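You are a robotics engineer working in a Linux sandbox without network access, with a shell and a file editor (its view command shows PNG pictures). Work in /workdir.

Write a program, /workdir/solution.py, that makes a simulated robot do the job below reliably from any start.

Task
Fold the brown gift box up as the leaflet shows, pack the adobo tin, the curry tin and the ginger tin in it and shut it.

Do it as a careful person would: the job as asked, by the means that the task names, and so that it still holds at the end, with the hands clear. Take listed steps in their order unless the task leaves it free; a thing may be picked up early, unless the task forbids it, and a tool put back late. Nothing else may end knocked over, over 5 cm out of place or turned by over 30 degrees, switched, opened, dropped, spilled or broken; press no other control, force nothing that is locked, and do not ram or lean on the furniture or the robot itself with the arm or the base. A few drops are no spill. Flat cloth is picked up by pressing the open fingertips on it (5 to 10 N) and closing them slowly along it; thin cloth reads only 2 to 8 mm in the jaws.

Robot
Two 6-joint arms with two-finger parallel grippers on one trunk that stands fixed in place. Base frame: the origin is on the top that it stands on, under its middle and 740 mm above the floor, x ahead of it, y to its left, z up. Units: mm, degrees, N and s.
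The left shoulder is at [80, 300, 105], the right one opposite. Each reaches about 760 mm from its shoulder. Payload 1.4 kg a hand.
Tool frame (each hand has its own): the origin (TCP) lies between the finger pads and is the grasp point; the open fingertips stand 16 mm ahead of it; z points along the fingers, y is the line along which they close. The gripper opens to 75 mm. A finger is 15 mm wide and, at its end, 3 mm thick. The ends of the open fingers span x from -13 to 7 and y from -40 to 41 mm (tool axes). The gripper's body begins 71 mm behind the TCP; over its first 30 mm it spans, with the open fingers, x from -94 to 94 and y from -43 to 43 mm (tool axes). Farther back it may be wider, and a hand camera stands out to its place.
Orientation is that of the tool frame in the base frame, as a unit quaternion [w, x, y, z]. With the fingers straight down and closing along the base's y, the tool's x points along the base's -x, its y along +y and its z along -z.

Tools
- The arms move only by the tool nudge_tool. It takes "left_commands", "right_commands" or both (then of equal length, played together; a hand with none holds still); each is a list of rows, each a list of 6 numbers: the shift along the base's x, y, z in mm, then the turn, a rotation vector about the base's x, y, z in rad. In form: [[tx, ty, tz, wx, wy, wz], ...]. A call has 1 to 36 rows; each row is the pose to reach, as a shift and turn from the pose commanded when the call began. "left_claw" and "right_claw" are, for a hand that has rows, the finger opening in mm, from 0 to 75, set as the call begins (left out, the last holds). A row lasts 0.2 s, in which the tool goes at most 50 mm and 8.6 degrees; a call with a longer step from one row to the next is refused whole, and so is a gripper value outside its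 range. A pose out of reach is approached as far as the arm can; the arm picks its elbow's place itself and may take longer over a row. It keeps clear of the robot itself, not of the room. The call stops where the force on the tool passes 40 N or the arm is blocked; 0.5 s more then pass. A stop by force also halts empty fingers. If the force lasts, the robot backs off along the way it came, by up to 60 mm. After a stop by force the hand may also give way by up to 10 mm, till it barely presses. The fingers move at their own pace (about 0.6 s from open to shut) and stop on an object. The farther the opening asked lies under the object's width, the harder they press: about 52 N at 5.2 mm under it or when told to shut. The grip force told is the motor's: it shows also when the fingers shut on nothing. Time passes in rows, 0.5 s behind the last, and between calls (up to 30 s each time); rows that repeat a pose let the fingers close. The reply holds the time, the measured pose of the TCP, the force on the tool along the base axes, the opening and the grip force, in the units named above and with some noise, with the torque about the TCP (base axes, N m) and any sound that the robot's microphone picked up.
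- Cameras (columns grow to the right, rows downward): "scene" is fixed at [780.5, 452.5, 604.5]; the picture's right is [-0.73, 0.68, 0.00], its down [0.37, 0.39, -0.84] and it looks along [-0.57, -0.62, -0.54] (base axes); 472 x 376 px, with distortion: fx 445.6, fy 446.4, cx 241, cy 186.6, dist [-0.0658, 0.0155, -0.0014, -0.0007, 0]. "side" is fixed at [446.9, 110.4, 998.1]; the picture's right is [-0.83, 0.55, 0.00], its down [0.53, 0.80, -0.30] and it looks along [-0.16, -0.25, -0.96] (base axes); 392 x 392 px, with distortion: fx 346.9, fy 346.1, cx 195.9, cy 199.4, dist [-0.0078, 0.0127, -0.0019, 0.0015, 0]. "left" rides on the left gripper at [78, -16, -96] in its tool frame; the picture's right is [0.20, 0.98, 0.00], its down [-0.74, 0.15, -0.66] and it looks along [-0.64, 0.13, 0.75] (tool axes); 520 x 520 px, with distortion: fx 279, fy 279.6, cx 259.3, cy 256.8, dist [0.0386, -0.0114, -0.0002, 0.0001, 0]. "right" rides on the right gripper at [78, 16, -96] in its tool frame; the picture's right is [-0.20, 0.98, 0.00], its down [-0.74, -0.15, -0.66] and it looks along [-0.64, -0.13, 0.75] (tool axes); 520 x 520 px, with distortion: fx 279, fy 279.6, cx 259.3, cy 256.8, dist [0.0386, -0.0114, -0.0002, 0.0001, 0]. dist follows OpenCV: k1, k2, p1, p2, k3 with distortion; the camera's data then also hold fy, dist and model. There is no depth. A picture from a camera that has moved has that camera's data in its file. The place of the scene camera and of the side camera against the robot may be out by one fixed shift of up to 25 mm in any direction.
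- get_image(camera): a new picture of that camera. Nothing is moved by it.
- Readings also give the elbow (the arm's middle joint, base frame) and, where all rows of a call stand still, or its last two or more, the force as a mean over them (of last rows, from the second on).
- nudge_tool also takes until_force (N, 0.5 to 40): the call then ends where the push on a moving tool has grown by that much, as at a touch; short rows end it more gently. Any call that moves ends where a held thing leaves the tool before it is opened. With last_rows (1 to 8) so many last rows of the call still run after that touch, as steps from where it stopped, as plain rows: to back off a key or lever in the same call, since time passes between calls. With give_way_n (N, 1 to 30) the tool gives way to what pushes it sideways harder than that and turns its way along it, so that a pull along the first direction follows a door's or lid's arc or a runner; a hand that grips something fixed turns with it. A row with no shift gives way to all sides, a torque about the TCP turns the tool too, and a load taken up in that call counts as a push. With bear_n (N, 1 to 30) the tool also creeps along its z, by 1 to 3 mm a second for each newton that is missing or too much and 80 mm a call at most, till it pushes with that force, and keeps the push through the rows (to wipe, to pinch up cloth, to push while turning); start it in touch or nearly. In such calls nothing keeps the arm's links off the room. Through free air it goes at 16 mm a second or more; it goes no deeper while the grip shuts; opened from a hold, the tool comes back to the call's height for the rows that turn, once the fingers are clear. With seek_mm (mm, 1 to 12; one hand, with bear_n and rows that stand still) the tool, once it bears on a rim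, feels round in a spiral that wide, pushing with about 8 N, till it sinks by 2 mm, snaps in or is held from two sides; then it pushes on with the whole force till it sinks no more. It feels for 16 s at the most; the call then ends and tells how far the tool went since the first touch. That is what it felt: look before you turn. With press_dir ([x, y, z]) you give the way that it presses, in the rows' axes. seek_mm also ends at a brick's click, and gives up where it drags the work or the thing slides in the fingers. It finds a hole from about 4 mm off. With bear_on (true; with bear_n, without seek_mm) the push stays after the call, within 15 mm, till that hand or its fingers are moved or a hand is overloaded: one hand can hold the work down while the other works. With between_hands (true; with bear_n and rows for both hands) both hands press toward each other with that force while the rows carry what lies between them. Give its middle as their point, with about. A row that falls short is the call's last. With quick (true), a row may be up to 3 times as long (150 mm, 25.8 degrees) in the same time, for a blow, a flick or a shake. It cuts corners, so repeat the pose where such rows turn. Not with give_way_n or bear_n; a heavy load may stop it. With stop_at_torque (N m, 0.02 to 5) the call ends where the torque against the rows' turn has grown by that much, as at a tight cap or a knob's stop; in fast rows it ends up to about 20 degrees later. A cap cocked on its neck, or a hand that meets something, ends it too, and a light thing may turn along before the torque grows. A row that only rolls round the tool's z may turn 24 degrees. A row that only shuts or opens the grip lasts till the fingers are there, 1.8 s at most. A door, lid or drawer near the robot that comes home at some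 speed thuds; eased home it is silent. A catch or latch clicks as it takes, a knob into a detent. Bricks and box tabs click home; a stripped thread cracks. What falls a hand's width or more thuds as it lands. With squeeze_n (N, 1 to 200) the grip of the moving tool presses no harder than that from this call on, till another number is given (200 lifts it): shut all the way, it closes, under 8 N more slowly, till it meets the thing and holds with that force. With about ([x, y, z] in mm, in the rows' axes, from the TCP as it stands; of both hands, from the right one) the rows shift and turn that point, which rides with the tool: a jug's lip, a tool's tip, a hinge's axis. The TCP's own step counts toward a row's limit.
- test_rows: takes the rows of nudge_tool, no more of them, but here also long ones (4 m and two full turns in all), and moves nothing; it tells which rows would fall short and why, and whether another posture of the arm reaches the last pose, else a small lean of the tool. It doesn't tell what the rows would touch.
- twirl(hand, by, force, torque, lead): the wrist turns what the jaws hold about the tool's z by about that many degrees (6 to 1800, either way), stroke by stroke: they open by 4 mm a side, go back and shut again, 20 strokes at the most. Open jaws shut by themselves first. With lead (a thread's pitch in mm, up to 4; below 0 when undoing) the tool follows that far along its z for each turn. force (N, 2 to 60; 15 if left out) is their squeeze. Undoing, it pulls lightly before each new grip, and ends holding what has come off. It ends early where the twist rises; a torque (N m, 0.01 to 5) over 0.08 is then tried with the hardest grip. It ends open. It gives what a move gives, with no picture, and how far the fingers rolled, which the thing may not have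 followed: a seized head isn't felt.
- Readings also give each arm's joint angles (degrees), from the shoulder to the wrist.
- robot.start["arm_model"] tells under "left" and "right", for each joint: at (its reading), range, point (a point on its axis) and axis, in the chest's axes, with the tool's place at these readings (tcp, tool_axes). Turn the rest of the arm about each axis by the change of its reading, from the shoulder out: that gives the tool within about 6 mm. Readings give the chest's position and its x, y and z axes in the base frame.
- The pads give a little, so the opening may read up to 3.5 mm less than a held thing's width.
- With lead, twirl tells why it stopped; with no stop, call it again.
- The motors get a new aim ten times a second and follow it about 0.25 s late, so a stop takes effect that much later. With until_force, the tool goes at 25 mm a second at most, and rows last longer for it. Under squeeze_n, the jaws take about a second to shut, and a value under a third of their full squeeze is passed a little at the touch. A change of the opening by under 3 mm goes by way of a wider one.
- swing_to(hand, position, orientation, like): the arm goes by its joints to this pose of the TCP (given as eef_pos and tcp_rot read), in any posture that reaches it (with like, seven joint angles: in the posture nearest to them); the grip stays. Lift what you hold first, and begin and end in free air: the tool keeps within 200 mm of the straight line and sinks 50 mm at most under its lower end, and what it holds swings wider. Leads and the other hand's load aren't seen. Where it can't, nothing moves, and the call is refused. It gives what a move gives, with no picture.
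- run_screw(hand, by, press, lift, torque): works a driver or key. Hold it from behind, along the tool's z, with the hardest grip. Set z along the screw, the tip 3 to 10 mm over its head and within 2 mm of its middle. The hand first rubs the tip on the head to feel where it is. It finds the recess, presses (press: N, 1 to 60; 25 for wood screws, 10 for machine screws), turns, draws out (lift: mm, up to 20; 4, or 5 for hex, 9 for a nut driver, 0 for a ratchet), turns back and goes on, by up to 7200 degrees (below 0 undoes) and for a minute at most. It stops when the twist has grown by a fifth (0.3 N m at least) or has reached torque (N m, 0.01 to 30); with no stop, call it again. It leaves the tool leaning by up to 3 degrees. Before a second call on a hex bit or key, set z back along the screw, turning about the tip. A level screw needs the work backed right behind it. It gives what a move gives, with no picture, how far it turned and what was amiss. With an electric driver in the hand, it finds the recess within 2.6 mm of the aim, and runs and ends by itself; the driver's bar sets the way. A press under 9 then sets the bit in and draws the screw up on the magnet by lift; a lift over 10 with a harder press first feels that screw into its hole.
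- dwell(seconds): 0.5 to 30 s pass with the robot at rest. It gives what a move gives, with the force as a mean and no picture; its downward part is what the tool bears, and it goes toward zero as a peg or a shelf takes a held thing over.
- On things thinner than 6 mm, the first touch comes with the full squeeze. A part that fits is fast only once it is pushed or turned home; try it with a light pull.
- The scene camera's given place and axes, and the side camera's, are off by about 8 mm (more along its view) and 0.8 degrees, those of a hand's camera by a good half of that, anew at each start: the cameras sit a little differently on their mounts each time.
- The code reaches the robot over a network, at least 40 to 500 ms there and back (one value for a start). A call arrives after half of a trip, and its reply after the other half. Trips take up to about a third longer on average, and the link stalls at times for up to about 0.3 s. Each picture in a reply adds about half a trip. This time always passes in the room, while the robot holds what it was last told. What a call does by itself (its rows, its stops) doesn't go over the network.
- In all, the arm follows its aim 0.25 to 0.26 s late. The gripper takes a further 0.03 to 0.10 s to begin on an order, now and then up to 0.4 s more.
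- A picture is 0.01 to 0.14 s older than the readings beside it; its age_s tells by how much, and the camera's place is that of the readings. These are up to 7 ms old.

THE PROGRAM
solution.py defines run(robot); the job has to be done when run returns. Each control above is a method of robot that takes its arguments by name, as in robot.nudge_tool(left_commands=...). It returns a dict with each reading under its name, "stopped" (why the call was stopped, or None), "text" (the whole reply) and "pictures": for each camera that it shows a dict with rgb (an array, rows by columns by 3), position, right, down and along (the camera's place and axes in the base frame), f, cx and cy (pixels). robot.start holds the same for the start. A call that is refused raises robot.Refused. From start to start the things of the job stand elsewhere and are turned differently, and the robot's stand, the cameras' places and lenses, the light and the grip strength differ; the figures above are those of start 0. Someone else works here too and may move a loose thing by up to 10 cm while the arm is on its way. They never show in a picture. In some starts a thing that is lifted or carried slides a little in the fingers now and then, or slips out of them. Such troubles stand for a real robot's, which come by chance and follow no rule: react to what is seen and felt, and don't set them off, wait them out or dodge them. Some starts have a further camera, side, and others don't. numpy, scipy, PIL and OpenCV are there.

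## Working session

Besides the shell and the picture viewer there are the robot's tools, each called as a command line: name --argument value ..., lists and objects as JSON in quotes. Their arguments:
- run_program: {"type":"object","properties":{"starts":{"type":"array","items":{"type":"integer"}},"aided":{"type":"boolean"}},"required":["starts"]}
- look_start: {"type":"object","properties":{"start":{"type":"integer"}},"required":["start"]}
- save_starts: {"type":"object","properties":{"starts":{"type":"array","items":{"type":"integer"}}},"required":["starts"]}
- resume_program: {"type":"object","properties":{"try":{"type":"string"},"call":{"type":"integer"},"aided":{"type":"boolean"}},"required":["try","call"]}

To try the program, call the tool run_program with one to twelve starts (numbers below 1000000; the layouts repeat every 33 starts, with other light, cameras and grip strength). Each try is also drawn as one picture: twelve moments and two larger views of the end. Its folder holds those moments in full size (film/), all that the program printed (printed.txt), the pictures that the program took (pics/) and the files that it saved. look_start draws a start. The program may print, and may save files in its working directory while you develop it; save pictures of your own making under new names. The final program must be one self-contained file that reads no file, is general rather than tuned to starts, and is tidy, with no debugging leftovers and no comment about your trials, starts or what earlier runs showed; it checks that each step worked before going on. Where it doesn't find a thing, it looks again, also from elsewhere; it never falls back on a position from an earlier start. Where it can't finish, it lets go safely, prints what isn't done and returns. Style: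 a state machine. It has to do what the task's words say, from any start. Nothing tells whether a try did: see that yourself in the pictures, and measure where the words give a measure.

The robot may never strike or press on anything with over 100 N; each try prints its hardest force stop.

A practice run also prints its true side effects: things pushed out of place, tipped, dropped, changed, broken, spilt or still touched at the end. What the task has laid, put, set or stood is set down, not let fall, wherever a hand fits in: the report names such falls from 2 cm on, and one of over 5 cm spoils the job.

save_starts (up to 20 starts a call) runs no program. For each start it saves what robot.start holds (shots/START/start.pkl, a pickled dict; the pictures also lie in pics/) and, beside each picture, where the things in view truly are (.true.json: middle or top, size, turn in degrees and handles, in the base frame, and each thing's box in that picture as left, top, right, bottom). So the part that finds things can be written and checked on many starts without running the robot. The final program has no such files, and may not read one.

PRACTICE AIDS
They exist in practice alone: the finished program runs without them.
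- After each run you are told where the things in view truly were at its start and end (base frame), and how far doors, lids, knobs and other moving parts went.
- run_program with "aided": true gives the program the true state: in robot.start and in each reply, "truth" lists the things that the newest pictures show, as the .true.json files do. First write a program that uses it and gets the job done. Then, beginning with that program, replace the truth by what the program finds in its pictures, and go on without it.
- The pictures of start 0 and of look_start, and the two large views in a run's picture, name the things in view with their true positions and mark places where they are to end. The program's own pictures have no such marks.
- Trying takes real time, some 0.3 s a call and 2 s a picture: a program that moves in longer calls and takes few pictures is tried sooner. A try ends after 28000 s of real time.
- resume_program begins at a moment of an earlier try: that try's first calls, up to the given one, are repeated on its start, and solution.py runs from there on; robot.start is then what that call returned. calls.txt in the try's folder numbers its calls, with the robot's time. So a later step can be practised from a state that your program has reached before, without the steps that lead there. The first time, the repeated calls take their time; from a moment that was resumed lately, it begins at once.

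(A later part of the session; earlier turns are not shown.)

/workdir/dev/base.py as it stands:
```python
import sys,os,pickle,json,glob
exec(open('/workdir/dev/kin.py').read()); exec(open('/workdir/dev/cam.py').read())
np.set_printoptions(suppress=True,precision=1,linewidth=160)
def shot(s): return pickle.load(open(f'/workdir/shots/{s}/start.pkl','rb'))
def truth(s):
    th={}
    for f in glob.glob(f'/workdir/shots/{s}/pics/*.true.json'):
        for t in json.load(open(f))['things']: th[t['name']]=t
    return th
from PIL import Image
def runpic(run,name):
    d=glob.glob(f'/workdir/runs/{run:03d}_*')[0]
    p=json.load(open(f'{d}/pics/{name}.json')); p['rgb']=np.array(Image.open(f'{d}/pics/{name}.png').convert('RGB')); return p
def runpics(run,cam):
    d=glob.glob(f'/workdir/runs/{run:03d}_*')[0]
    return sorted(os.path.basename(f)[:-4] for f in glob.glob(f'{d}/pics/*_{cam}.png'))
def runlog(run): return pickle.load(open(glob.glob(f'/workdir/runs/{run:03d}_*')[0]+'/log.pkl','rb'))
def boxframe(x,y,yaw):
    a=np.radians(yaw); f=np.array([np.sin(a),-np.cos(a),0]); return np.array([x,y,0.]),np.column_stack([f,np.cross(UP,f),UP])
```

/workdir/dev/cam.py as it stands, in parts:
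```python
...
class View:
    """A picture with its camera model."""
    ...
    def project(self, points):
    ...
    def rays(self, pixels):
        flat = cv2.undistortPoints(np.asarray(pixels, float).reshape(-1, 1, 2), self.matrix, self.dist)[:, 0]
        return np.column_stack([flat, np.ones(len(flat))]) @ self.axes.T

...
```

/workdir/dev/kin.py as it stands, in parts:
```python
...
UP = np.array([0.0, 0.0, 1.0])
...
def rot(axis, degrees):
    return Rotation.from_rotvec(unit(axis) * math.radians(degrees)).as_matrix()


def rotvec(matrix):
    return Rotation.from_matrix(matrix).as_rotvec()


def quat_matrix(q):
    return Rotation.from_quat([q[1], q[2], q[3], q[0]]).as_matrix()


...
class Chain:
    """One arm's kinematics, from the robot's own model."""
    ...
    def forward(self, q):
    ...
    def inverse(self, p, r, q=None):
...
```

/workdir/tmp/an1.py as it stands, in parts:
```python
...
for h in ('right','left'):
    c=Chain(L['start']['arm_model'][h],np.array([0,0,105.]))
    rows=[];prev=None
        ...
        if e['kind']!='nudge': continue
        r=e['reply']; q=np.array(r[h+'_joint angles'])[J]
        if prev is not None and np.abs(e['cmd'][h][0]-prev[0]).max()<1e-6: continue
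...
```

View /workdir/tmp/a.png

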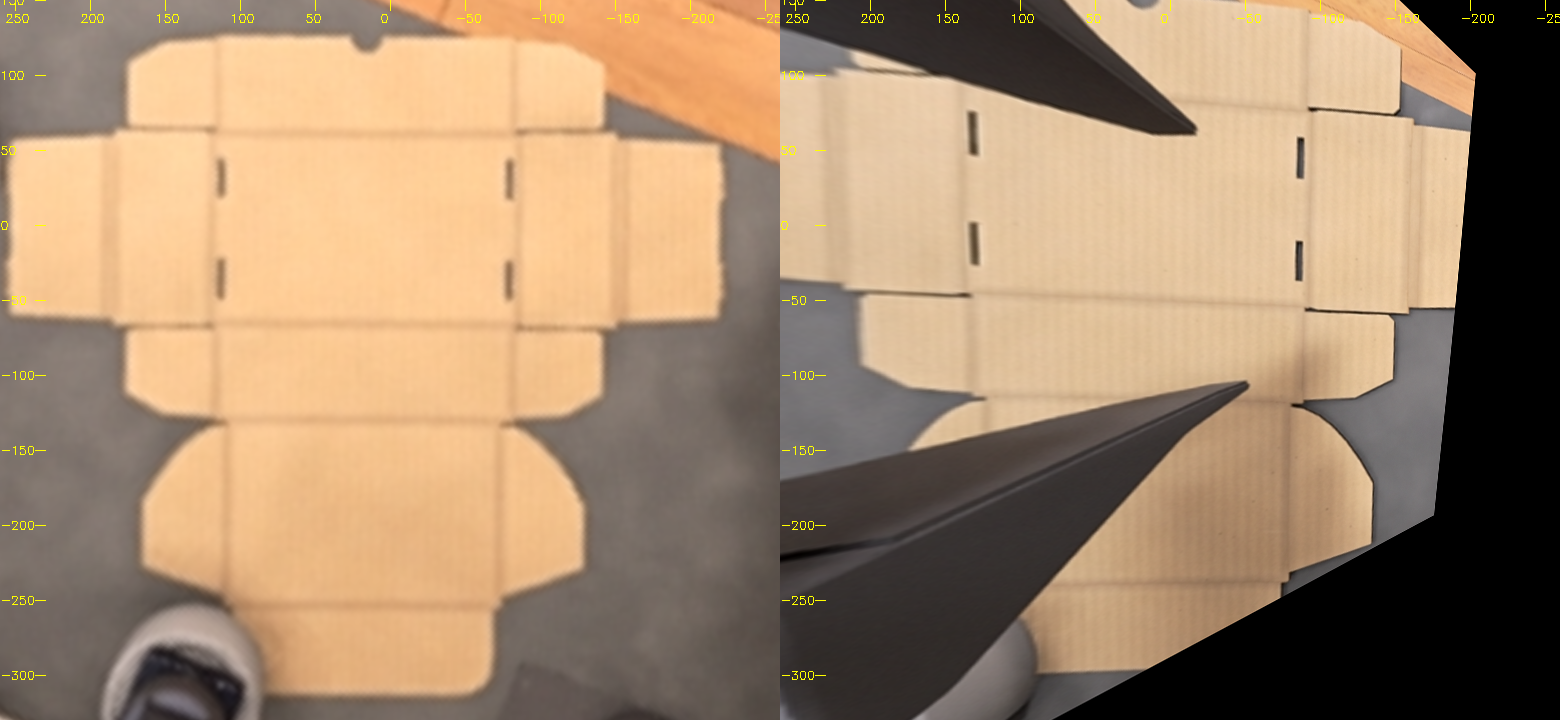

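```bash
cd /workdir; cat > tmp/fit0.py <<'E'
exec(open('dev/base.py').read())
from scipy.ndimage import map_coordinates
from scipy.optimize import least_squares
half=[(117.5,0),(120.7,7.8),(128.5,11),(128.5,100),(126.5,100),(125,135),(110,160),(66,160),None,(60,176),(60,236),(45,236),(45,239),(19,239),(19,236),(-19,236),(-19,239),(-45,239),(-45,236),(-60,236),(-60,176),None,(-66,160),(-110,160),(-125,135),(-126.5,104),None,(-131,100),(-136,112),(-148,127),(-165,140),(-185,148),(-227,148),(-248,94),None,(-256,88),(-294,88),(-306,83),(-312,70),(-312,0)]
def samples(step=4):
    P=[];N=[]
    polys=[half]+[[(s*32+a,96+b) for a,b in ((13,2),(13,-2),(-13,-2),(-13,2),(13,2))] for s in (1,-1)]
    for poly in polys:
      for a,b in zip(poly,poly[1:]):
        if a is None or b is None: continue
        a=np.array(a,float);b=np.array(b,float);L=np.linalg.norm(b-a);n=max(1,int(L/step))
        t=(b-a)/L; nrm=np.array([t[1],-t[0]])
        for i in range(n):
            p=a+(b-a)*(i+.5)/n
            for s in (1,-1): P.append([p[0],s*p[1],3]);N.append([nrm[0],s*nrm[1],0])
    return np.array(P),np.array(N)
def card(rgb):
    r,g,b=cv2.GaussianBlur(rgb.astype(np.float32),(0,0),0.7).transpose(2,0,1)+8
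    a=np.log(r/g); c=np.log(g/b)
    return np.clip((c-0.1)/0.12,0,1)*np.clip((0.9*c+0.03-a)/0.06,0,1)*np.clip((r-50)/40,0,1)
def fit(pic,c,B,mask,P,N):
    v=View(pic); img=card(v.rgb); p0,R0=v.place.copy(),v.axes.copy()
    W=P@B.T+c; NW=N@B.T; x=np.zeros(6)
    def setx(x):
        v.place=p0+x[:3]; v.axes=Rotation.from_rotvec(x[3:]).as_matrix()@R0
    for rng in (45,35,25,18,12,8,5,4,3,3):
        setx(x); px=v.project(W); n=v.project(W+NW*.5)-px; t=v.project(W+np.cross(UP,NW)*.5)-px
        t/=np.linalg.norm(t,axis=1)[:,None]+1e-9; nn=np.c_[t[:,1],-t[:,0]]; nn*=np.sign((nn*n).sum(1))[:,None]
        # far side edges show the top rim, near side edges the lower rim
        ok=((W-v.place)@v.axes[:,2]>40)&(px.min(1)>3)&(px.max(1)<516)
        s=np.arange(-rng-4,rng+4.1,.5); Q=px[:,None]+nn[:,None]*s[None,:,None]
        pr=map_coordinates(img,[Q[...,1],Q[...,0]],order=1,cval=np.nan); mk=map_coordinates(mask.astype(float),[Q[...,1],Q[...,0]],order=1,cval=1)>0
        pr[mk]=np.nan
        k=np.r_[np.ones(4),0,-np.ones(4)]/4
        g=np.nan_to_num(np.array([np.correlate(a,k,'same') for a in pr]),nan=0)*np.exp(-.5*(s/rng/1.2)**2)
        i=g.argmax(1); ok&=g.max(1)>.45; tgt=px+nn*s[i][:,None]
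        def res(x):
            setx(x); return np.r_[((v.project(W[ok])-tgt[ok])*nn[ok]).sum(1),x[:3]/20*max(1,rng/4),x[3:]/.08*max(1,rng/4)]
        x=least_squares(res,x,loss='cauchy',f_scale=max(.7,rng/5),x_scale=[1,1,1,.004,.004,.004]).x
    r=res(x)[:-6]; setx(x)
    return v,x,(abs(r)<1.2).sum(),ok.sum()
if __name__=='__main__':
    c,B=boxframe(325,6,112); P,N=samples(); out={}
    for h in ('right','left'):
        names=runpics(6,h)[1:]; pics=[runpic(6,n) for n in names]
        mask=cv2.dilate((np.max([card(p['rgb']) for p in pics],0)<.3).astype(np.uint8),np.ones((7,7)))
        for n,p in zip(names,pics):
            v,x,g,t=fit(p,c,B,mask,P,N); out[n]=(v.place,v.axes,g,t)
            R0=View(p).axes
            print(n,g,t,x[:3],np.degrees(x[3:]),'| cam',R0.T@x[:3],R0.T@np.degrees(x[3:]))
        out[h]=mask
    pickle.dump(out,open('tmp/fit0.pkl','wb'))
E
python3 tmp/fit0.py | cut -c1-120
```

```text
003_right 81 88 [-3.2  1.5  8.1] [-5.2 -1.8  1.4] | cam [-2.   7.  -5.1] [ 4.   3.8 -1.3]
006_right 150 166 [ 9.1 -7.  -1.7] [-5.2 -0.4  1.4] | cam [-0.9  6.4  9.7] [-2.6 -0.7 -4.7]
008_right 44 49 [ 8.7 -7.3 -3.6] [-2.4  1.   1.7] | cam [8.  7.5 4.7] [-2.2 -1.  -1.9]
015_right 36 48 [ 49.  -13.8 -19. ] [0.5 9.4 1.7] | cam [-37.5  27.7  27.9] [8.2 1.5 4.5]
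018_right 69 73 [ 1.7 -0.4  4.5] [-3.5 -1.3  1. ] | cam [-0.3  1.4 -4.6] [2.8 2.5 0.7]
020_right 26 28 [  9.1  18.4 -24.4] [-9.5  8.   4.5] | cam [ -3.2 -14.7  28.1] [-1.6 12.3  4.5]
026_right 141 162 [11.7  2.2 11.1] [-4.1 -1.4  2.7] | cam [-10.3  12.6  -0.8] [ 1.5 -0.7 -4.8]
029_right 132 154 [-0.6  0.1  5.8] [-3.1  2.1  1.6] | cam [-0.9  5.6 -1.3] [2.8 2.7 1.1]
031_right 66 90 [ 14.1  21.9 -13.8] [-11.2  -1.3   1.5] | cam [22.1 -1.6 19.5] [-3.3 -7.9 -7.5]
038_right 95 118 [ 5.8  2.3 -7.3] [-3.1  2.4  3.3] | cam [ 6.2 -4.6  5.6] [-4.2 -1.1 -2.8]
042_right 134 167 [ 7.9  1.2 16.5] [-4.6 -0.8  2.4] | cam [ -6.9  12.8 -11.1] [ 4.8  1.7 -1.3]
044_right 144 156 [ 8.9  0.7 11.4] [-5.1 -1.3  1.6] | cam [-4.  13.7 -1.9] [ 2.4 -2.  -4.6]
051_right 98 102 [ 7.1 -0.7 -6.6] [-4.8 -0.5  2.8] | cam [5.7 2.5 7.5] [-4.4 -1.4 -3.2]
054_right 88 88 [ 8.2  4.2 14.4] [-4.8 -0.6  3.3] | cam [-5.7 15.7 -3.6] [5.  2.5 1.7]
057_right 141 142 [ 8.1 -9.3 -6.7] [-5.4 -1.4  0.4] | cam [-7.8  3.5 11.2] [-2.7  0.  -4.9]
063_right 121 139 [ 6.3 -4.8 11.8] [-4.3 -2.6  1.7] | cam [ -7.5   0.8 -12.1] [ 3.7  2.8 -2.6]
065_right 126 141 [10.8  0.5 11.9] [-3.9  0.3  2.6] | cam [ 1.3 15.9 -2.1] [ 3.9 -1.3 -2.3]
068_right 60 75 [ 31.8  36.1 -78.1] [-21.1   2.6  -0.8] | cam [ -2.7 -57.5  71.4] [-19.3  -1.1  -8.9]
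073_right 10 10 [ 0.2 -2.2  5.9] [-0.4  0.9  0.8] | cam [-0.7  3.3 -5.4] [-0.3 -0.8 -0.9]
076_right 66 81 [  4.5  -0.8 -11.4] [-5.8  0.4  1.9] | cam [ 3.4 -2.6 11.6] [-5.6  0.  -2.5]
078_right 32 36 [ 20.1 -26.7 -13.7] [1.5 3.8 1.9] | cam [-4.5 32.1 15.8] [ 3.9 -2.  -1.1]
084_right 191 209 [ 7.6 -3.6  0.1] [-5.2 -3.   1. ] | cam [-5.8  2.6  5.6] [-1.2 -1.2 -5.8]
086_right 174 180 [  7.6 -15.  -10.2] [-5.1 -2.2  2. ] | cam [-9.4  5.  16.4] [-3.6  1.9 -4.2]
089_right 89 97 [ 6.   2.2 14.5] [-4.8 -0.5  2.5] | cam [-6.1 13.  -6.5] [ 4.8  2.  -1.5]
094_right 107 128 [  7.   -1.1 -17.5] [-1.9  4.1  1.6] | cam [ -4.7 -16.1   8.8] [0.6 4.  2.5]
097_right 70 74 [-4.4  3.   1. ] [-3.9 -4.1  0.2] | cam [5.2 0.2 1.5] [ 2.3 -3.3 -4. ]
101_left 136 138 [ 8.4 -8.9  0. ] [2.6 0.3 1.7] | cam [ 2.6  1.  11.9] [2.6 1.4 0.9]
103_left 225 233 [  0.6 -11.6  -8.7] [1.9 0.2 0.8] | cam [-1.2  0.4 14.4] [ 1.8 -1.  -0.4]
105_left 199 201 [15.4 -4.8 -1.8] [1.8 1.2 0.5] | cam [ 6.2  2.4 14.9] [1.9 1.  0.5]
111_left 149 152 [17.7 10.2 -4.7] [ 1.9 -0.1  0.8] | cam [ 2.2  0.8 20.8] [-0.8  1.2  1.4]
113_left 96 98 [  8.6  16.5 -10.7] [1.8 0.6 0.3] | cam [ 1.4  1.  21.4] [-1.4  0.8  1.1]
116_left 122 125 [19.2  1.6 -3.8] [ 2.2 -0.1  1.3] | cam [ 1.   1.  19.6] [0.3 1.8 1.8]
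121_left 219 240 [16.3 -1.4 -4.2] [1.1 0.6 0.8] | cam [ 2.8  0.7 16.6] [0.4 1.2 0.7]
124_left 165 185 [  2.9   8.4 -17.2] [-0.1  1.7  0.2] | cam [-5.2  5.6 17.8] [-0.1  1.7  0. ]
126_left 145 147 [ 15.4  10.1 -11.4] [1.8 0.3 0.9] | cam [ 5.3  0.8 21. ] [-1.2  1.1  1.2]
131_left 153 168 [ 14.8   0.5 -12.3] [1.6 1.7 0.5] | cam [-2.8  8.5 17.1] [ 0.2  2.4 -0.1]
134_left 142 148 [13.5 -5.6 -3.3] [2.1 0.7 1.2] | cam [ 1.   6.  13.7] [1.6 1.9 0.5]
136_left 115 129 [16.4 -6.4 -4.9] [2.2 0.9 1.2] | cam [ 7.6  4.3 16. ] [2.5 1.  0.1]
141_left 184 191 [ -2.7  -5.3 -10.4] [ 2.5 -0.3  1. ] | cam [-1.9 -2.  11.7] [ 1.4 -1.9 -1.5]
144_left 261 282 [-4.4 -9.1 -8.9] [2.1 0.2 0.8] | cam [-1.3  1.2 13.4] [ 1.4 -1.3 -1.1]
146_left 213 227 [ 5.5 -8.6 -1.4] [ 2.4 -0.2  0.8] | cam [ 3.8 -1.5  9.4] [ 2.4 -0.7  0.3]
152_left 149 160 [ 15.6  12.  -12.2] [1.8 0.4 0.3] | cam [ 3.8  4.6 22.4] [-0.9  1.1  1.2]
154_left 239 247 [ -6.1 -10.7  -7.8] [2.3 0.6 0.9] | cam [ 0.6  4.5 13.8] [ 1.4 -1.4 -1.6]
156_left 179 192 [ 12.5 -10.9  -6.2] [2.  0.7 0. ] | cam [ 5.7  9.5 13.8] [ 1.7  1.2 -0.3]
162_left 130 146 [19.4 -3.6 -4.5] [2.1 1.3 0.8] | cam [ 6.9  9.4 16.6] [2.3 1.3 0.3]
164_left 42 69 [ -5.1   1.1 -27.1] [-3.2 -1.3  8.5] | cam [  3.1 -25.5  10. ] [-2.8  5.4 -6.9]
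166_left 230 247 [11.7 -6.5 -1.3] [1.9 1.1 0.8] | cam [ 4.1  3.  12.5] [1.9 1.3 0.2]
172_left 104 136 [  8.   13.3 -16.9] [ 1.9 -0.6 -0. ] | cam [ 3.4  1.6 22.6] [-1.8  0.6  0.6]
174_left 165 178 [ 20.5   4.5 -13.6] [2.4 0.1 1.3] | cam [ 0.4  4.6 24.6] [-0.8  2.5  0.9]
176_left 193 204 [ 18.6   5.2 -15.6] [2.7 0.8 0.8] | cam [ 0.3  3.5 24.6] [-1.5  2.   1.4]
182_left 137 153 [  1.3 -11.   -9.3] [ 2.1 -0.2  0.9] | cam [ 1.5  3.2 14. ] [ 2.2 -0.2 -0.5]
184_left 126 139 [ 5.6 -9.  -5.3] [2.7 0.  1.1] | cam [ 4.8 -1.5 10.7] [ 2.8 -0.1 -0.5]
```

```bash
cd /workdir; cat > tmp/fit1.py <<'E'
exec(open('tmp/fit0.py').read().split("if __name__")[0])
O=pickle.load(open('tmp/fit0.pkl','rb')); L=runlog(6); J=list(Chain.JOINTS)
c0,B=boxframe(325,6,112); PS,NS=samples()
np.set_printoptions(precision=2)
mass=[0,1.5,1.0,.5,.4,.7]
def gravity(c,q):
    p,R,P,A=c.forward(q); com=[P[0],(P[1]+P[2])/2,(P[2]+P[3])/2,(P[3]+P[4])/2,P[5],p+R@[-35,0,-100]]
    return np.array([sum(mass[k]*9.81*np.cross((com[k]-P[j])/1000,-UP)@A[j] for k in range(j,6)) for j in range(6)])
for h in ('right','left'):
    c=Chain(L['start']['arm_model'][h],np.array([0,0,105.]))
    es=[e for e in L['log'] if e['kind']=='pic' and e['cam']==h]; names=runpics(6,h)[1:]
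    D=[]
    for e,n in zip(es,names):
        r=e['reply']; q=np.array(r[h+'_joint angles'])[J]; pic=runpic(6,n); v=View(pic)
        p,R,P,A=c.forward(q); qc=c.inverse(*e['cmd'][h],q)[0]
        D.append(dict(n=n,q=q,pic=pic,cp=R.T@(v.place-p),cR=R.T@v.axes,obs=O[n],g=gravity(c,q),s=np.sign(qc-q)))
    def pred(x,d,mode):
        q=d['q']+x[:6]
        if 'g' in mode: q=q+x[18:24]*d['g']
        if 's' in mode: q=q+x[24:30]*d['s']
        if 't' in mode: q=q+x[30:36]*np.tanh(d['g']/.1)
        if 'k' in mode: q=q+x[36:42]*(d['q']-[0,20,90,50,90,0])/100
        p,R,_,_=c.forward(q); cp=p+R@(d['cp']+x[6:9]); cR=R@Rotation.from_rotvec(np.radians(x[9:12])).as_matrix()@d['cR']
        Rb=Rotation.from_rotvec(np.radians(x[15:18])).as_matrix()
        return Rb@(cp-c.point[0])+c.point[0]+x[12:15],Rb@cR
    sig=np.r_[[3]*6,[4]*3,[.5]*3,[2]*3,[.5]*3,[1]*6,[.5]*6,[.5]*6,[2]*6]
    def err(x,d,mode):
        cp,cR=pred(x,d,mode); # error at a point 150 ahead of the camera
        return np.r_[d['obs'][0]+150*d['obs'][1][:,2]-cp-150*cR[:,2],np.degrees(rotvec(d['obs'][1]@cR.T))]
    for it,mode in enumerate(('g','','g','gs','gt','gk','gstk')):
        x=least_squares(lambda x:np.r_[np.concatenate([err(x,d,mode)/[1,1,1,.3,.3,.3] for d in D]),x/sig],np.zeros(42),loss='soft_l1',x_scale=sig,max_nfev=12).x
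        if it==0:
            for d in D:
                cp,cR=pred(x,d,mode); pic=dict(d['pic'],position=cp,right=cR[:,0],down=cR[:,1],along=cR[:,2])
                v,_,g,t=fit(pic,c0,B,O[h],PS,NS); d['obs']=(v.place,v.axes,g,t); O[d['n']]=d['obs']
            D=[d for d in D if d['obs'][2]>75]; continue
        E=np.array([err(x,d,mode) for d in D])
        print(h,repr(mode),len(D),'med abs*1.5',np.median(abs(E),0)*1.5,'max',abs(E).max(0))
        if mode in('','g','gstk'): print('   off',x[:6],'cam',x[6:12],'base',x[12:18],'\n   g',x[18:24],'s',x[24:30],'t',x[30:36],'k',x[36:])
pickle.dump(O,open('tmp/fit1.pkl','wb'))
E
time python3 tmp/fit1.py
```

```text
Traceback (most recent call last):
  File "/workdir/tmp/fit1.py", line 14, in <module>
    r=e['reply']; q=np.array(r[h+'_joint angles'])[J]; pic=runpic(6,n); v=View(pic)
                             ~^^^^^^^^^^^^^^^^^^^
KeyError: 'right_joint angles'

real	0m0.573s
user	0m0.661s
sys	0m0.060s
```

```bash
cd /workdir; python3 - <<'E'
exec(open('dev/base.py').read())
L=runlog(6); e=[e for e in L['log'] if e['kind']=='pic'][0]; print({k:v for k,v in e['reply'].items() if k!='truth'})
s=open('tmp/fit1.py').read()
s=s.replace("es=[e for e in L['log'] if e['kind']=='pic' and e['cam']==h]","es=[L['log'][i-1] for i,e in enumerate(L['log']) if e['kind']=='pic' and e['cam']==h]")
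open('tmp/fit1.py','w').write(s)
E
time python3 tmp/fit1.py
```

```text
{'stopped': None, 'text': 'taken', 'taken': ''}
right '' 18 med abs*1.5 [1.11 0.9  1.73 0.3  0.27 0.38] max [2.06 6.85 2.35 0.69 0.71 1.25]
   off [ 1.42 -0.09  0.99  2.6   3.   -0.96] cam [-5.7   3.21 -8.25 -0.02 -0.41 -0.14] base [16.59  2.48 -0.69 -0.47 -0.64  0.04] 
   g [0. 0. 0. 0. 0. 0.] s [0. 0. 0. 0. 0. 0.] t [0. 0. 0. 0. 0. 0.] k [0. 0. 0. 0. 0. 0.]
right 'g' 18 med abs*1.5 [0.68 0.96 0.88 0.31 0.34 0.37] max [2.17 5.75 2.98 0.47 0.71 1.18]
   off [ 1.53 -0.32 -1.82  2.72  3.34 -0.88] cam [-5.53  3.13 -5.49 -0.05 -0.35 -0.13] base [16.11  3.11  0.76  0.18 -0.7   0.04] 
   g [-0.    0.11  0.46  0.55  1.05  0.15] s [0. 0. 0. 0. 0. 0.] t [0. 0. 0. 0. 0. 0.] k [0. 0. 0. 0. 0. 0.]
right 'gs' 18 med abs*1.5 [1.24 1.18 0.91 0.37 0.19 0.41] max [4.46 4.74 2.44 0.92 0.73 1.05]
right 'gt' 18 med abs*1.5 [0.7  0.95 0.91 0.28 0.37 0.38] max [2.26 5.63 2.99 0.51 0.7  1.22]
right 'gk' 18 med abs*1.5 [0.81 1.19 0.94 0.24 0.32 0.29] max [2.02 5.91 2.97 0.45 0.63 1.1 ]
right 'gstk' 18 med abs*1.5 [1.3  1.33 0.99 0.32 0.22 0.25] max [3.83 4.08 2.46 1.04 0.83 1.17]
   off [ 1.56  0.56 -4.48  3.23  3.46 -1.19] cam [-5.6   2.92 -3.45 -0.02 -0.32 -0.15] base [10.21  0.82  0.73 -0.03 -0.2   0.04] 
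   g [ 0.    0.06  0.69 -0.    0.19  0.01] s [-0.06 -0.05  0.11  0.15  0.05 -0.  ] t [-0.    0.02 -0.1   0.12  0.19  0.02] k [-0.86  0.16  0.37 -0.1   0.18  0.11]
left '' 26 med abs*1.5 [1.63 1.47 1.   0.21 0.3  0.25] max [2.41 2.37 2.91 0.57 1.44 0.82]
   off [-0.45  0.39  0.52  1.15  0.23  0.23] cam [-12.72   3.72   4.96   0.03   0.15  -0.07] base [ 6.12 -1.58 -1.73  0.36 -0.59  0.01] 
   g [0. 0. 0. 0. 0. 0.] s [0. 0. 0. 0. 0. 0.] t [0. 0. 0. 0. 0. 0.] k [0. 0. 0. 0. 0. 0.]
left 'g' 26 med abs*1.5 [1.6  1.4  1.16 0.21 0.28 0.24] max [2.   2.24 3.06 0.59 1.31 0.82]
   off [-0.38  0.02  0.93  1.13  0.28  0.29] cam [-12.88   3.8    5.41   0.05   0.15  -0.07] base [ 6.84 -2.23 -1.79  0.25 -0.65  0.01] 
   g [ 0.    0.04 -0.05  0.29  0.22  0.28] s [0. 0. 0. 0. 0. 0.] t [0. 0. 0. 0. 0. 0.] k [0. 0. 0. 0. 0. 0.]
left 'gs' 26 med abs*1.5 [1.49 0.93 0.8  0.27 0.3  0.18] max [2.67 2.23 3.16 0.59 1.33 0.85]
left 'gt' 26 med abs*1.5 [1.4  1.17 1.   0.2  0.27 0.28] max [1.81 2.25 2.86 0.6  1.33 0.82]
left 'gk' 26 med abs*1.5 [1.59 1.28 1.07 0.2  0.26 0.26] max [1.95 2.36 3.05 0.63 1.32 0.76]
left 'gstk' 26 med abs*1.5 [1.53 1.02 0.91 0.23 0.31 0.17] max [2.05 1.85 3.36 0.74 1.37 0.85]
   off [-0.2   0.53  0.23  0.64  0.35  0.28] cam [-12.83   3.56   4.19   0.09   0.18  -0.07] base [ 6.21 -1.46 -1.    0.38 -0.51  0.  ] 
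   g [-0.   -0.04  0.09 -0.04 -0.03  0.01] s [-0.16 -0.09 -0.03 -0.04 -0.07 -0.18] t [-0.    0.12  0.01  0.27  0.15  0.03] k [-0.3   0.48  0.05  0.58  0.43  0.1 ]
real	0m41.937s
user	0m47.978s
sys	0m0.362s
```

```bash
cd /workdir
python3 - <<'E'
exec(open('dev/base.py').read())
ims=[]
for h in ('right','left'):
    pics=[runpic(6,n) for n in runpics(6,h)[1:]]
    im=np.percentile([p['rgb'] for p in pics],85,axis=0).astype(np.uint8)[...,::-1]
    im=(255*(im/255.)**.6).astype(np.uint8)
    v=View(pics[0]); v.place=np.array([78,16 if h=='right' else -16,-96.]); s=1 if h=='right' else -1
    v.axes=Rotation.from_matrix(np.array([[-.2*s,.98,0],[-.74,-.15*s,-.66],[-.64,-.13*s,.75]]).T).as_matrix()
    k=1.8; big=cv2.resize(im,None,fx=k,fy=k,interpolation=cv2.INTER_CUBIC)
    for y in (-37.5,37.5):
        for x in (-13,7):
            a=(v.project(np.array([x,y,16.]))+.5)*k; cv2.circle(big,tuple(a.astype(int)),2,(0,0,255),-1)
    ims.append(big[250:])
cv2.imwrite('tmp/a.png',np.hstack(ims))
E
```

```text
(no output)
```

View /workdir/tmp/a.png

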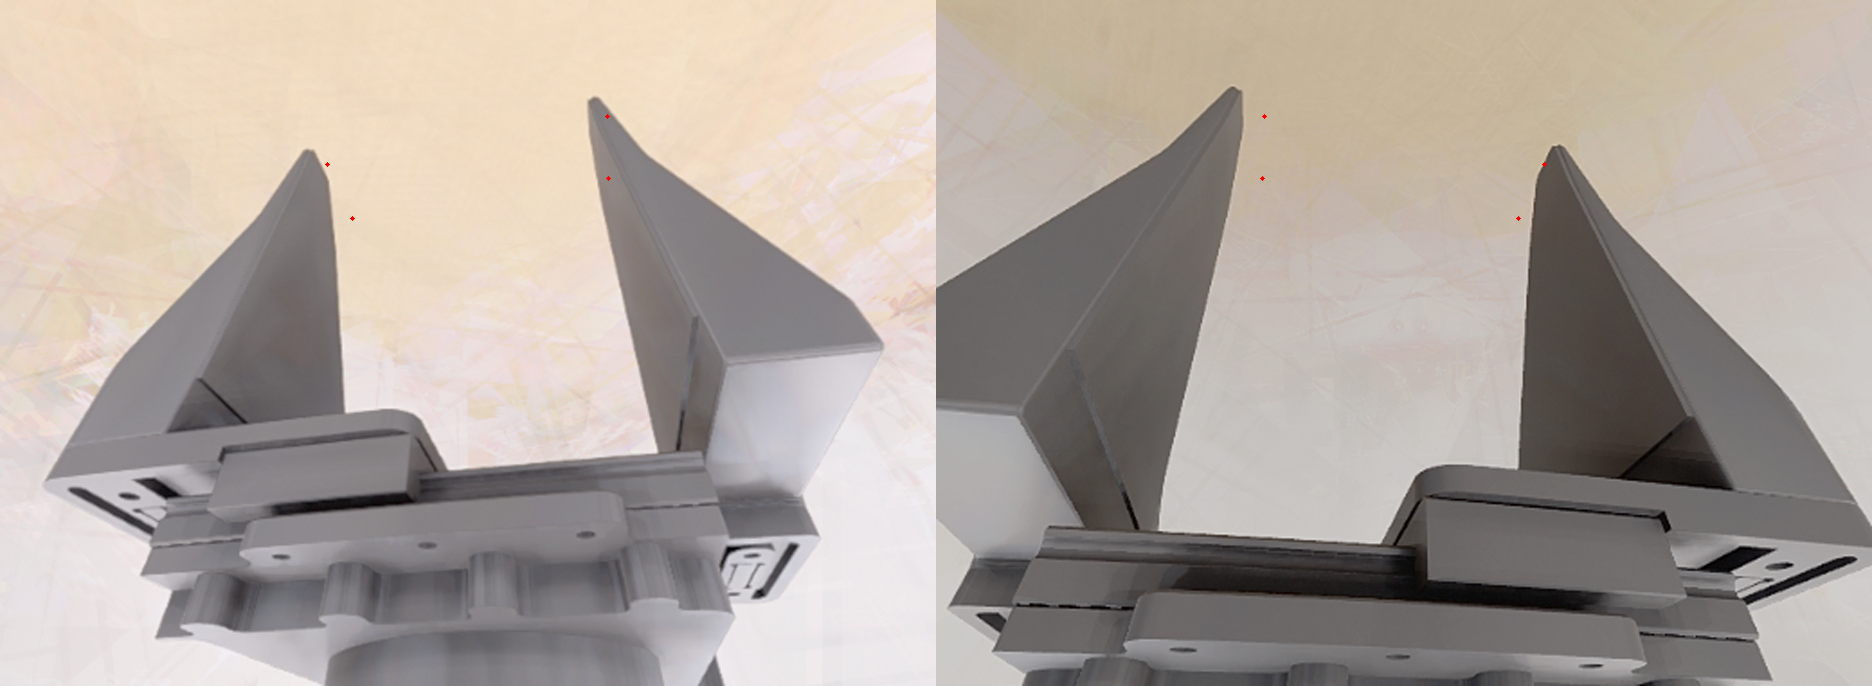

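```bash
cd /workdir; python3 - <<'E'
exec(open('dev/base.py').read())
from scipy.optimize import least_squares
np.set_printoptions(precision=2)
L=runlog(6)
for h,tips in (('right',[(309,400),(595,347)]),('left',[(299,338),(621,396)])):
    p=runpic(6,'000_'+h); v=View(p); st=L['start']; P=np.array(st[h+'_eef_pos']);R=quat_matrix(st[h+'_tcp_rot'])
    v.place=R.T@(v.place-P); v.axes=R.T@v.axes; print(h,v.place,v.axes.T.ravel())
    px=np.array(tips)/1.8-.5
    x=least_squares(lambda x:(v.project(np.array([[0,-39,0],[0,39,0]])+x)-px).ravel(),[0,0,16.]); print('  tip mid in nominal frame',x.x,x.fun)
for s in range(6):
  st=shot(s)
  for h in ('right','left'):
    v=View(st['pictures'][h]); P=np.array(st[h+'_eef_pos']);R=quat_matrix(st[h+'_tcp_rot'])
    print(s,h,R.T@(v.place-P),R.T@v.axes[:,2],v.matrix[0,[0,2]],v.dist[:2])
E
```

```text
right [ 79.35  16.97 -94.24] [-0.2   0.98 -0.   -0.74 -0.15 -0.66 -0.64 -0.13  0.75]
  tip mid in nominal frame [11.71 -2.71 22.35] [-0.06 -0.37  0.06  0.34]
left [ 79.12 -16.21 -97.1 ] [ 0.2   0.98 -0.   -0.74  0.15 -0.66 -0.64  0.13  0.75]
  tip mid in nominal frame [18.64 -3.76  8.29] [ 0.05 -0.26 -0.05  0.28]
0 right [ 77.77  17.   -96.21] [-0.64 -0.13  0.75] [279.  259.3] [ 0.04 -0.01]
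0 left [ 78.59 -17.   -97.19] [-0.64  0.13  0.75] [279.  259.3] [ 0.04 -0.01]
1 right [ 77.96  15.89 -96.04] [-0.64 -0.13  0.75] [279.  259.3] [ 0.04 -0.01]
1 left [ 78.82 -15.71 -97.17] [-0.64  0.13  0.75] [279.  259.3] [ 0.04 -0.01]
2 right [ 77.66  15.6  -96.65] [-0.64 -0.13  0.75] [279.  259.3] [ 0.04 -0.01]
2 left [ 78.98 -15.5  -97.52] [-0.64  0.13  0.75] [279.  259.3] [ 0.04 -0.01]
3 right [ 78.7   16.83 -96.29] [-0.64 -0.13  0.75] [279.  259.3] [ 0.04 -0.01]
3 left [ 78.09 -16.9  -97.09] [-0.64  0.13  0.75] [279.  259.3] [ 0.04 -0.01]
4 right [ 78.12  15.36 -96.32] [-0.64 -0.13  0.75] [279.  259.3] [ 0.04 -0.01]
4 left [ 77.98 -15.3  -97.21] [-0.64  0.13  0.75] [279.  259.3] [ 0.04 -0.01]
5 right [ 78.67  15.6  -96.52] [-0.64 -0.13  0.75] [279.  259.3] [ 0.04 -0.01]
5 left [ 78.05 -15.66 -97.15] [-0.64  0.13  0.75] [279.  259.3] [ 0.04 -0.01]
```

```bash
cd /workdir; python3 - <<'E'
exec(open('dev/base.py').read())
L=runlog(6)
h='right'; p=runpic(6,'000_'+h); v=View(p); st=L['start']; P=np.array(st[h+'_eef_pos']);R=quat_matrix(st[h+'_tcp_rot'])
v.place=R.T@(v.place-P)+[-5.7,2.7,-6.35]; v.axes=R.T@v.axes
def bp(px,y):
    r=v.rays(np.array(px)/1.8-.5); return v.place+r*((y-v.place[1])/r[:,1])[:,None]
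print('-y finger far edge',bp([(315,402),(328,432),(335,540),(343,660)],-37.5),'near edge',bp([(306,408),(250,520),(198,628),(168,680)],-37.5),sep='\n')
print('+y finger far edge',bp([(589,355),(591,380),(625,545),(660,700)],37.5),'near edge',bp([(592,352),(650,480),(722,612),(703,700)],37.5),sep='\n')
# outer outline: assume it lies on the plane of the near face (through near edge, parallel to y)
for pts,ne in (([(300,403),(262,468),(190,540),(110,622),(65,700)],bp([(306,408),(168,680)],-37.5)),([(603,350),(645,405),(750,480),(850,547),(882,596)],bp([(592,352),(722,612)],37.5))):
    n=np.cross(ne[1]-ne[0],[0,1,0]); r=v.rays(np.array(pts)/1.8-.5); print('outer',v.place+r*(((ne[0]-v.place)@n)/(r@n))[:,None])
E
```

```text
-y finger far edge
[[  5.1 -37.5  15.6]
 [ -4.8 -37.5  14.6]
 [-23.4 -37.5 -10. ]
 [-42.6 -37.5 -34.6]]
near edge
[[  7.5 -37.5   9.3]
 [  9.7 -37.5 -32.4]
 [ 10.5 -37.5 -56.3]
 [ 11.6 -37.5 -65.3]]
+y finger far edge
[[  3.7  37.5  16.8]
 [ -3.1  37.5  15.5]
 [-25.5  37.5 -22.7]
 [-39.6  37.5 -52.7]]
near edge
[[  7.4  37.5  11.8]
 [ 12.7  37.5 -40.2]
 [ 19.   37.5 -68.6]
 [ -3.5  37.5 -68.4]]
outer [[  7.3 -40.2  12.7]
 [  8.8 -41.1 -15.1]
 [ 10.  -48.7 -35.8]
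 [ 10.9 -54.5 -53.3]
 [ 11.7 -53.2 -66.5]]
outer [[  7.4  40.2  11.8]
 [ 11.9  42.2 -19. ]
 [ 15.8  49.9 -46.2]
 [ 18.   54.7 -61.2]
 [ 19.   53.6 -68.5]]
```

```bash
cd /workdir
cat > dev/arm.py <<'E'


def turn_about(index, radians):
    """Rotations about a coordinate axis, one for each angle."""
    radians = np.asarray(radians, float)
    out = np.zeros(radians.shape + (3, 3))
    a, b = (index + 1) % 3, (index + 2) % 3
    out[..., index, index] = 1
    out[..., a, a] = out[..., b, b] = np.cos(radians)
    out[..., b, a] = np.sin(radians)
    out[..., a, b] = -out[..., b, a]
    return out


class Arm:
    """Closed-form kinematics of one arm, as it is read and, with the calibration, as it truly stands."""
    JOINTS = [0, 1, 3, 4, 5, 6]
    STRAIGHT = np.array([0, 0, 90, 0, 90, 0.0])
    TOOL = np.array([[0, 0, 1], [0, 1, 0], [-1, 0, 0.0]])

    def __init__(self, model, chest):
        at = np.array(model["at"], float)[self.JOINTS]
        self.limits = np.array(model["range"], float)[self.JOINTS]
        points = np.vstack([np.array(model["point"], float)[self.JOINTS], model["tcp"]]) + chest
        axes = np.array(model["axis"], float)[self.JOINTS]
        for i in range(6):
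            step = rot(axes[i], self.STRAIGHT[i] - at[i])
            points[i:] = (points[i:] - points[i]) @ step.T + points[i]
            axes[i:] = axes[i:] @ step.T
        self.sign = np.sign(axes[range(6), [2, 1, 1, 1, 2, 0]])
        self.foot = points[0] * [1, 1, 0]
        flat = (points - self.foot) * [1, 0, 1]
        wrist = np.array([flat[4, 0], 0, flat[5, 2]])
        self.shoulder = flat[1]
        self.links = np.array([flat[2] - flat[1], flat[3] - flat[2], wrist - flat[3], flat[6] - wrist])
        self.error = np.zeros(15)

    def chain(self, q, error=None):
        """The tool's place and axes, and the shoulder, elbow, forearm end and wrist, for joint readings q."""
        error = self.error if error is None else error
        a = np.radians((np.asarray(q, float) + error[:6] - self.STRAIGHT) * self.sign)
        frame = turn_about(0, math.radians(error[9])) @ turn_about(1, math.radians(error[10])) @ turn_about(2, a[..., 0])
        points = [self.foot + error[6:9] + frame @ self.shoulder]
        for i in range(3):
            frame = frame @ turn_about(1, a[..., i + 1])
            points.append(points[-1] + frame @ self.links[i])
        frame = frame @ turn_about(2, a[..., 4]) @ turn_about(0, a[..., 5])
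        axes = frame @ self.TOOL
        return points[-1] + frame @ self.links[3] + axes @ error[11:14], axes, np.stack(points, -2)

    def true(self, q):
        return self.chain(q)[:2]

    def read(self, q):
        return self.chain(q, np.zeros(15))[:2]

    def solve(self, place, axes, error=None):
        """Joint readings for a tool pose, and the room in degrees that they leave to the limits."""
        error = self.error if error is None else error
        lean = turn_about(0, math.radians(error[9])) @ turn_about(1, math.radians(error[10]))
        wrist = (place - axes @ (error[11:14] + self.TOOL.T @ self.links[3]) - self.foot - error[6:9]) @ lean
        yaw = np.arctan2(wrist[..., 1], wrist[..., 0])
        frame = turn_about(2, -yaw) @ lean.T @ axes @ self.TOOL.T
        side = np.arcsin(np.clip(frame[..., 1, 0], -1, 1))
        pitch = np.arctan2(-frame[..., 2, 0], frame[..., 0, 0])
        roll = np.arctan2(-frame[..., 1, 2], frame[..., 1, 1])
        pitch = np.where(pitch < -2, pitch + 2 * np.pi, pitch)
        upper, fore, last = self.links[:3, 0] + 1j * self.links[:3, 2]
        span = (np.hypot(wrist[..., 0], wrist[..., 1]) - self.shoulder[0] + 1j * (wrist[..., 2] - self.shoulder[2])
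                - last * np.exp(-1j * pitch))
        cosine = (abs(span) ** 2 - abs(upper) ** 2 - abs(fore) ** 2) / (2 * abs(upper) * abs(fore))
        elbow = np.arccos(np.clip(cosine, -1, 1)) + np.angle(fore / upper)
        lift = -np.angle(span / (upper + fore * np.exp(-1j * elbow)))
        a = np.stack([yaw, lift, elbow, pitch - lift - elbow, side, roll], -1)
        q = np.degrees(a) * self.sign + self.STRAIGHT - error[:6]
        room = np.minimum(q - self.limits[:, 0], self.limits[:, 1] - q).min(-1)
        return q, np.minimum(room, 200 * (0.97 - cosine))
E
cat > tmp/fit2.py <<'E'
exec(open('dev/base.py').read()); exec(open('dev/arm.py').read())
from scipy.optimize import least_squares
np.set_printoptions(precision=2)
O=pickle.load(open('tmp/fit1.pkl','rb')); L=runlog(6); cal={}
for h,tip in (('right',[11.71,-2.71,22.35]),('left',[18.64,-3.76,8.29])):
    A=Arm(L['start']['arm_model'][h],np.array([0,0,105.])); print(A.links.ravel(),A.sign)
    es=[L['log'][i-1] for i,e in enumerate(L['log']) if e['kind']=='pic' and e['cam']==h]; names=runpics(6,h)[1:]
    Q=np.array([np.array(e['reply'][h+'_joint angles'])[A.JOINTS] for e in es])
    p,R=A.read(Q); print(abs(p-[e['reply'][h+'_eef_pos'] for e in es]).max(0), abs(A.solve(p,R)[0]-Q).max())
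    V=[View(runpic(6,n)) for n in names]
    cp=np.array([R[i].T@(v.place-p[i]) for i,v in enumerate(V)]); cR=np.array([R[i].T@v.axes for i,v in enumerate(V)]); print('cam in tool',cp.mean(0),cp.std(0))
    v0=View(runpic(6,'000_'+h)); P0=np.array(L['start'][h+'_eef_pos']);R0=quat_matrix(L['start'][h+'_tcp_rot'])
    camp=R0.T@(v0.place-P0)+np.array([6,0,16])-tip
    ok=np.array([O[n][2]>75 for n in names]); op=np.array([O[n][0] for n in names])[ok]; oR=np.array([O[n][1] for n in names])[ok]; Q=Q[ok]; cR=cR[ok]
    sig=np.r_[[3]*6,[6]*3,.5,.5,2,2,2,1,.5,.5,.5]
    def err(x):
        p,R,_=A.chain(Q,x[:15]); c=p+R@camp; r=R@Rotation.from_rotvec(np.radians(x[15:])).as_matrix()@cR
        return np.c_[op+150*oR[:,:,2]-c-150*r[:,:,2],np.degrees(Rotation.from_matrix(oR@r.transpose(0,2,1)).as_rotvec())]
    x=least_squares(lambda x:np.r_[(err(x)/[1,1,1,.3,.3,.3]).ravel(),x/sig],np.zeros(18),loss='soft_l1').x
    print(x,np.median(abs(err(x)),0)*1.5); cal[h]=x[:15].round(2).tolist()
    A.error=x[:15]; print(abs(A.solve(*A.true(Q))[0]-Q).max())
print(cal)
E
python3 tmp/fit2.py
```

```text
[ -0.09   0.   264.05 245.05   0.    59.99  73.96   0.     0.02 166.36  -0.   -44.03] [ 1.  1.  1.  1. -1.  1.]
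[0.38 0.33 0.45] 2.842170943040401e-14
cam in tool [ 80.05  16.52 -94.58] [0.6  1.1  0.37]
[ 1.47 -0.12  1.    2.63  3.02 -1.03 18.63  2.54 -1.07 -0.46 -0.63  0.93  0.42 -2.54  0.   -0.02 -0.4  -0.06] [0.93 1.13 1.28 0.3  0.27 0.37]
4.973799150320701e-14
[ -0.03  -0.   264.06 245.06   0.    59.98  74.     0.    -0.05 166.32   0.   -44.07] [-1.  1.  1.  1.  1. -1.]
[0.83 0.43 0.61] 5.684341886080802e-14
cam in tool [ 78.5  -16.41 -97.15] [0.65 0.63 0.27]
[-0.44  0.39  0.34  1.38  0.18  0.33  6.51 -1.42 -1.58  0.35 -0.65 -0.71  0.08 -1.63 -0.    0.03  0.15 -0.01] [1.23 1.31 1.05 0.22 0.3  0.26]
7.105427357601002e-14
{'right': [1.47, -0.12, 1.0, 2.63, 3.02, -1.03, 18.63, 2.54, -1.07, -0.46, -0.63, 0.93, 0.42, -2.54, 0.0], 'left': [-0.44, 0.39, 0.34, 1.38, 0.18, 0.33, 6.51, -1.42, -1.58, 0.35, -0.65, -0.71, 0.08, -1.63, -0.0]}
```

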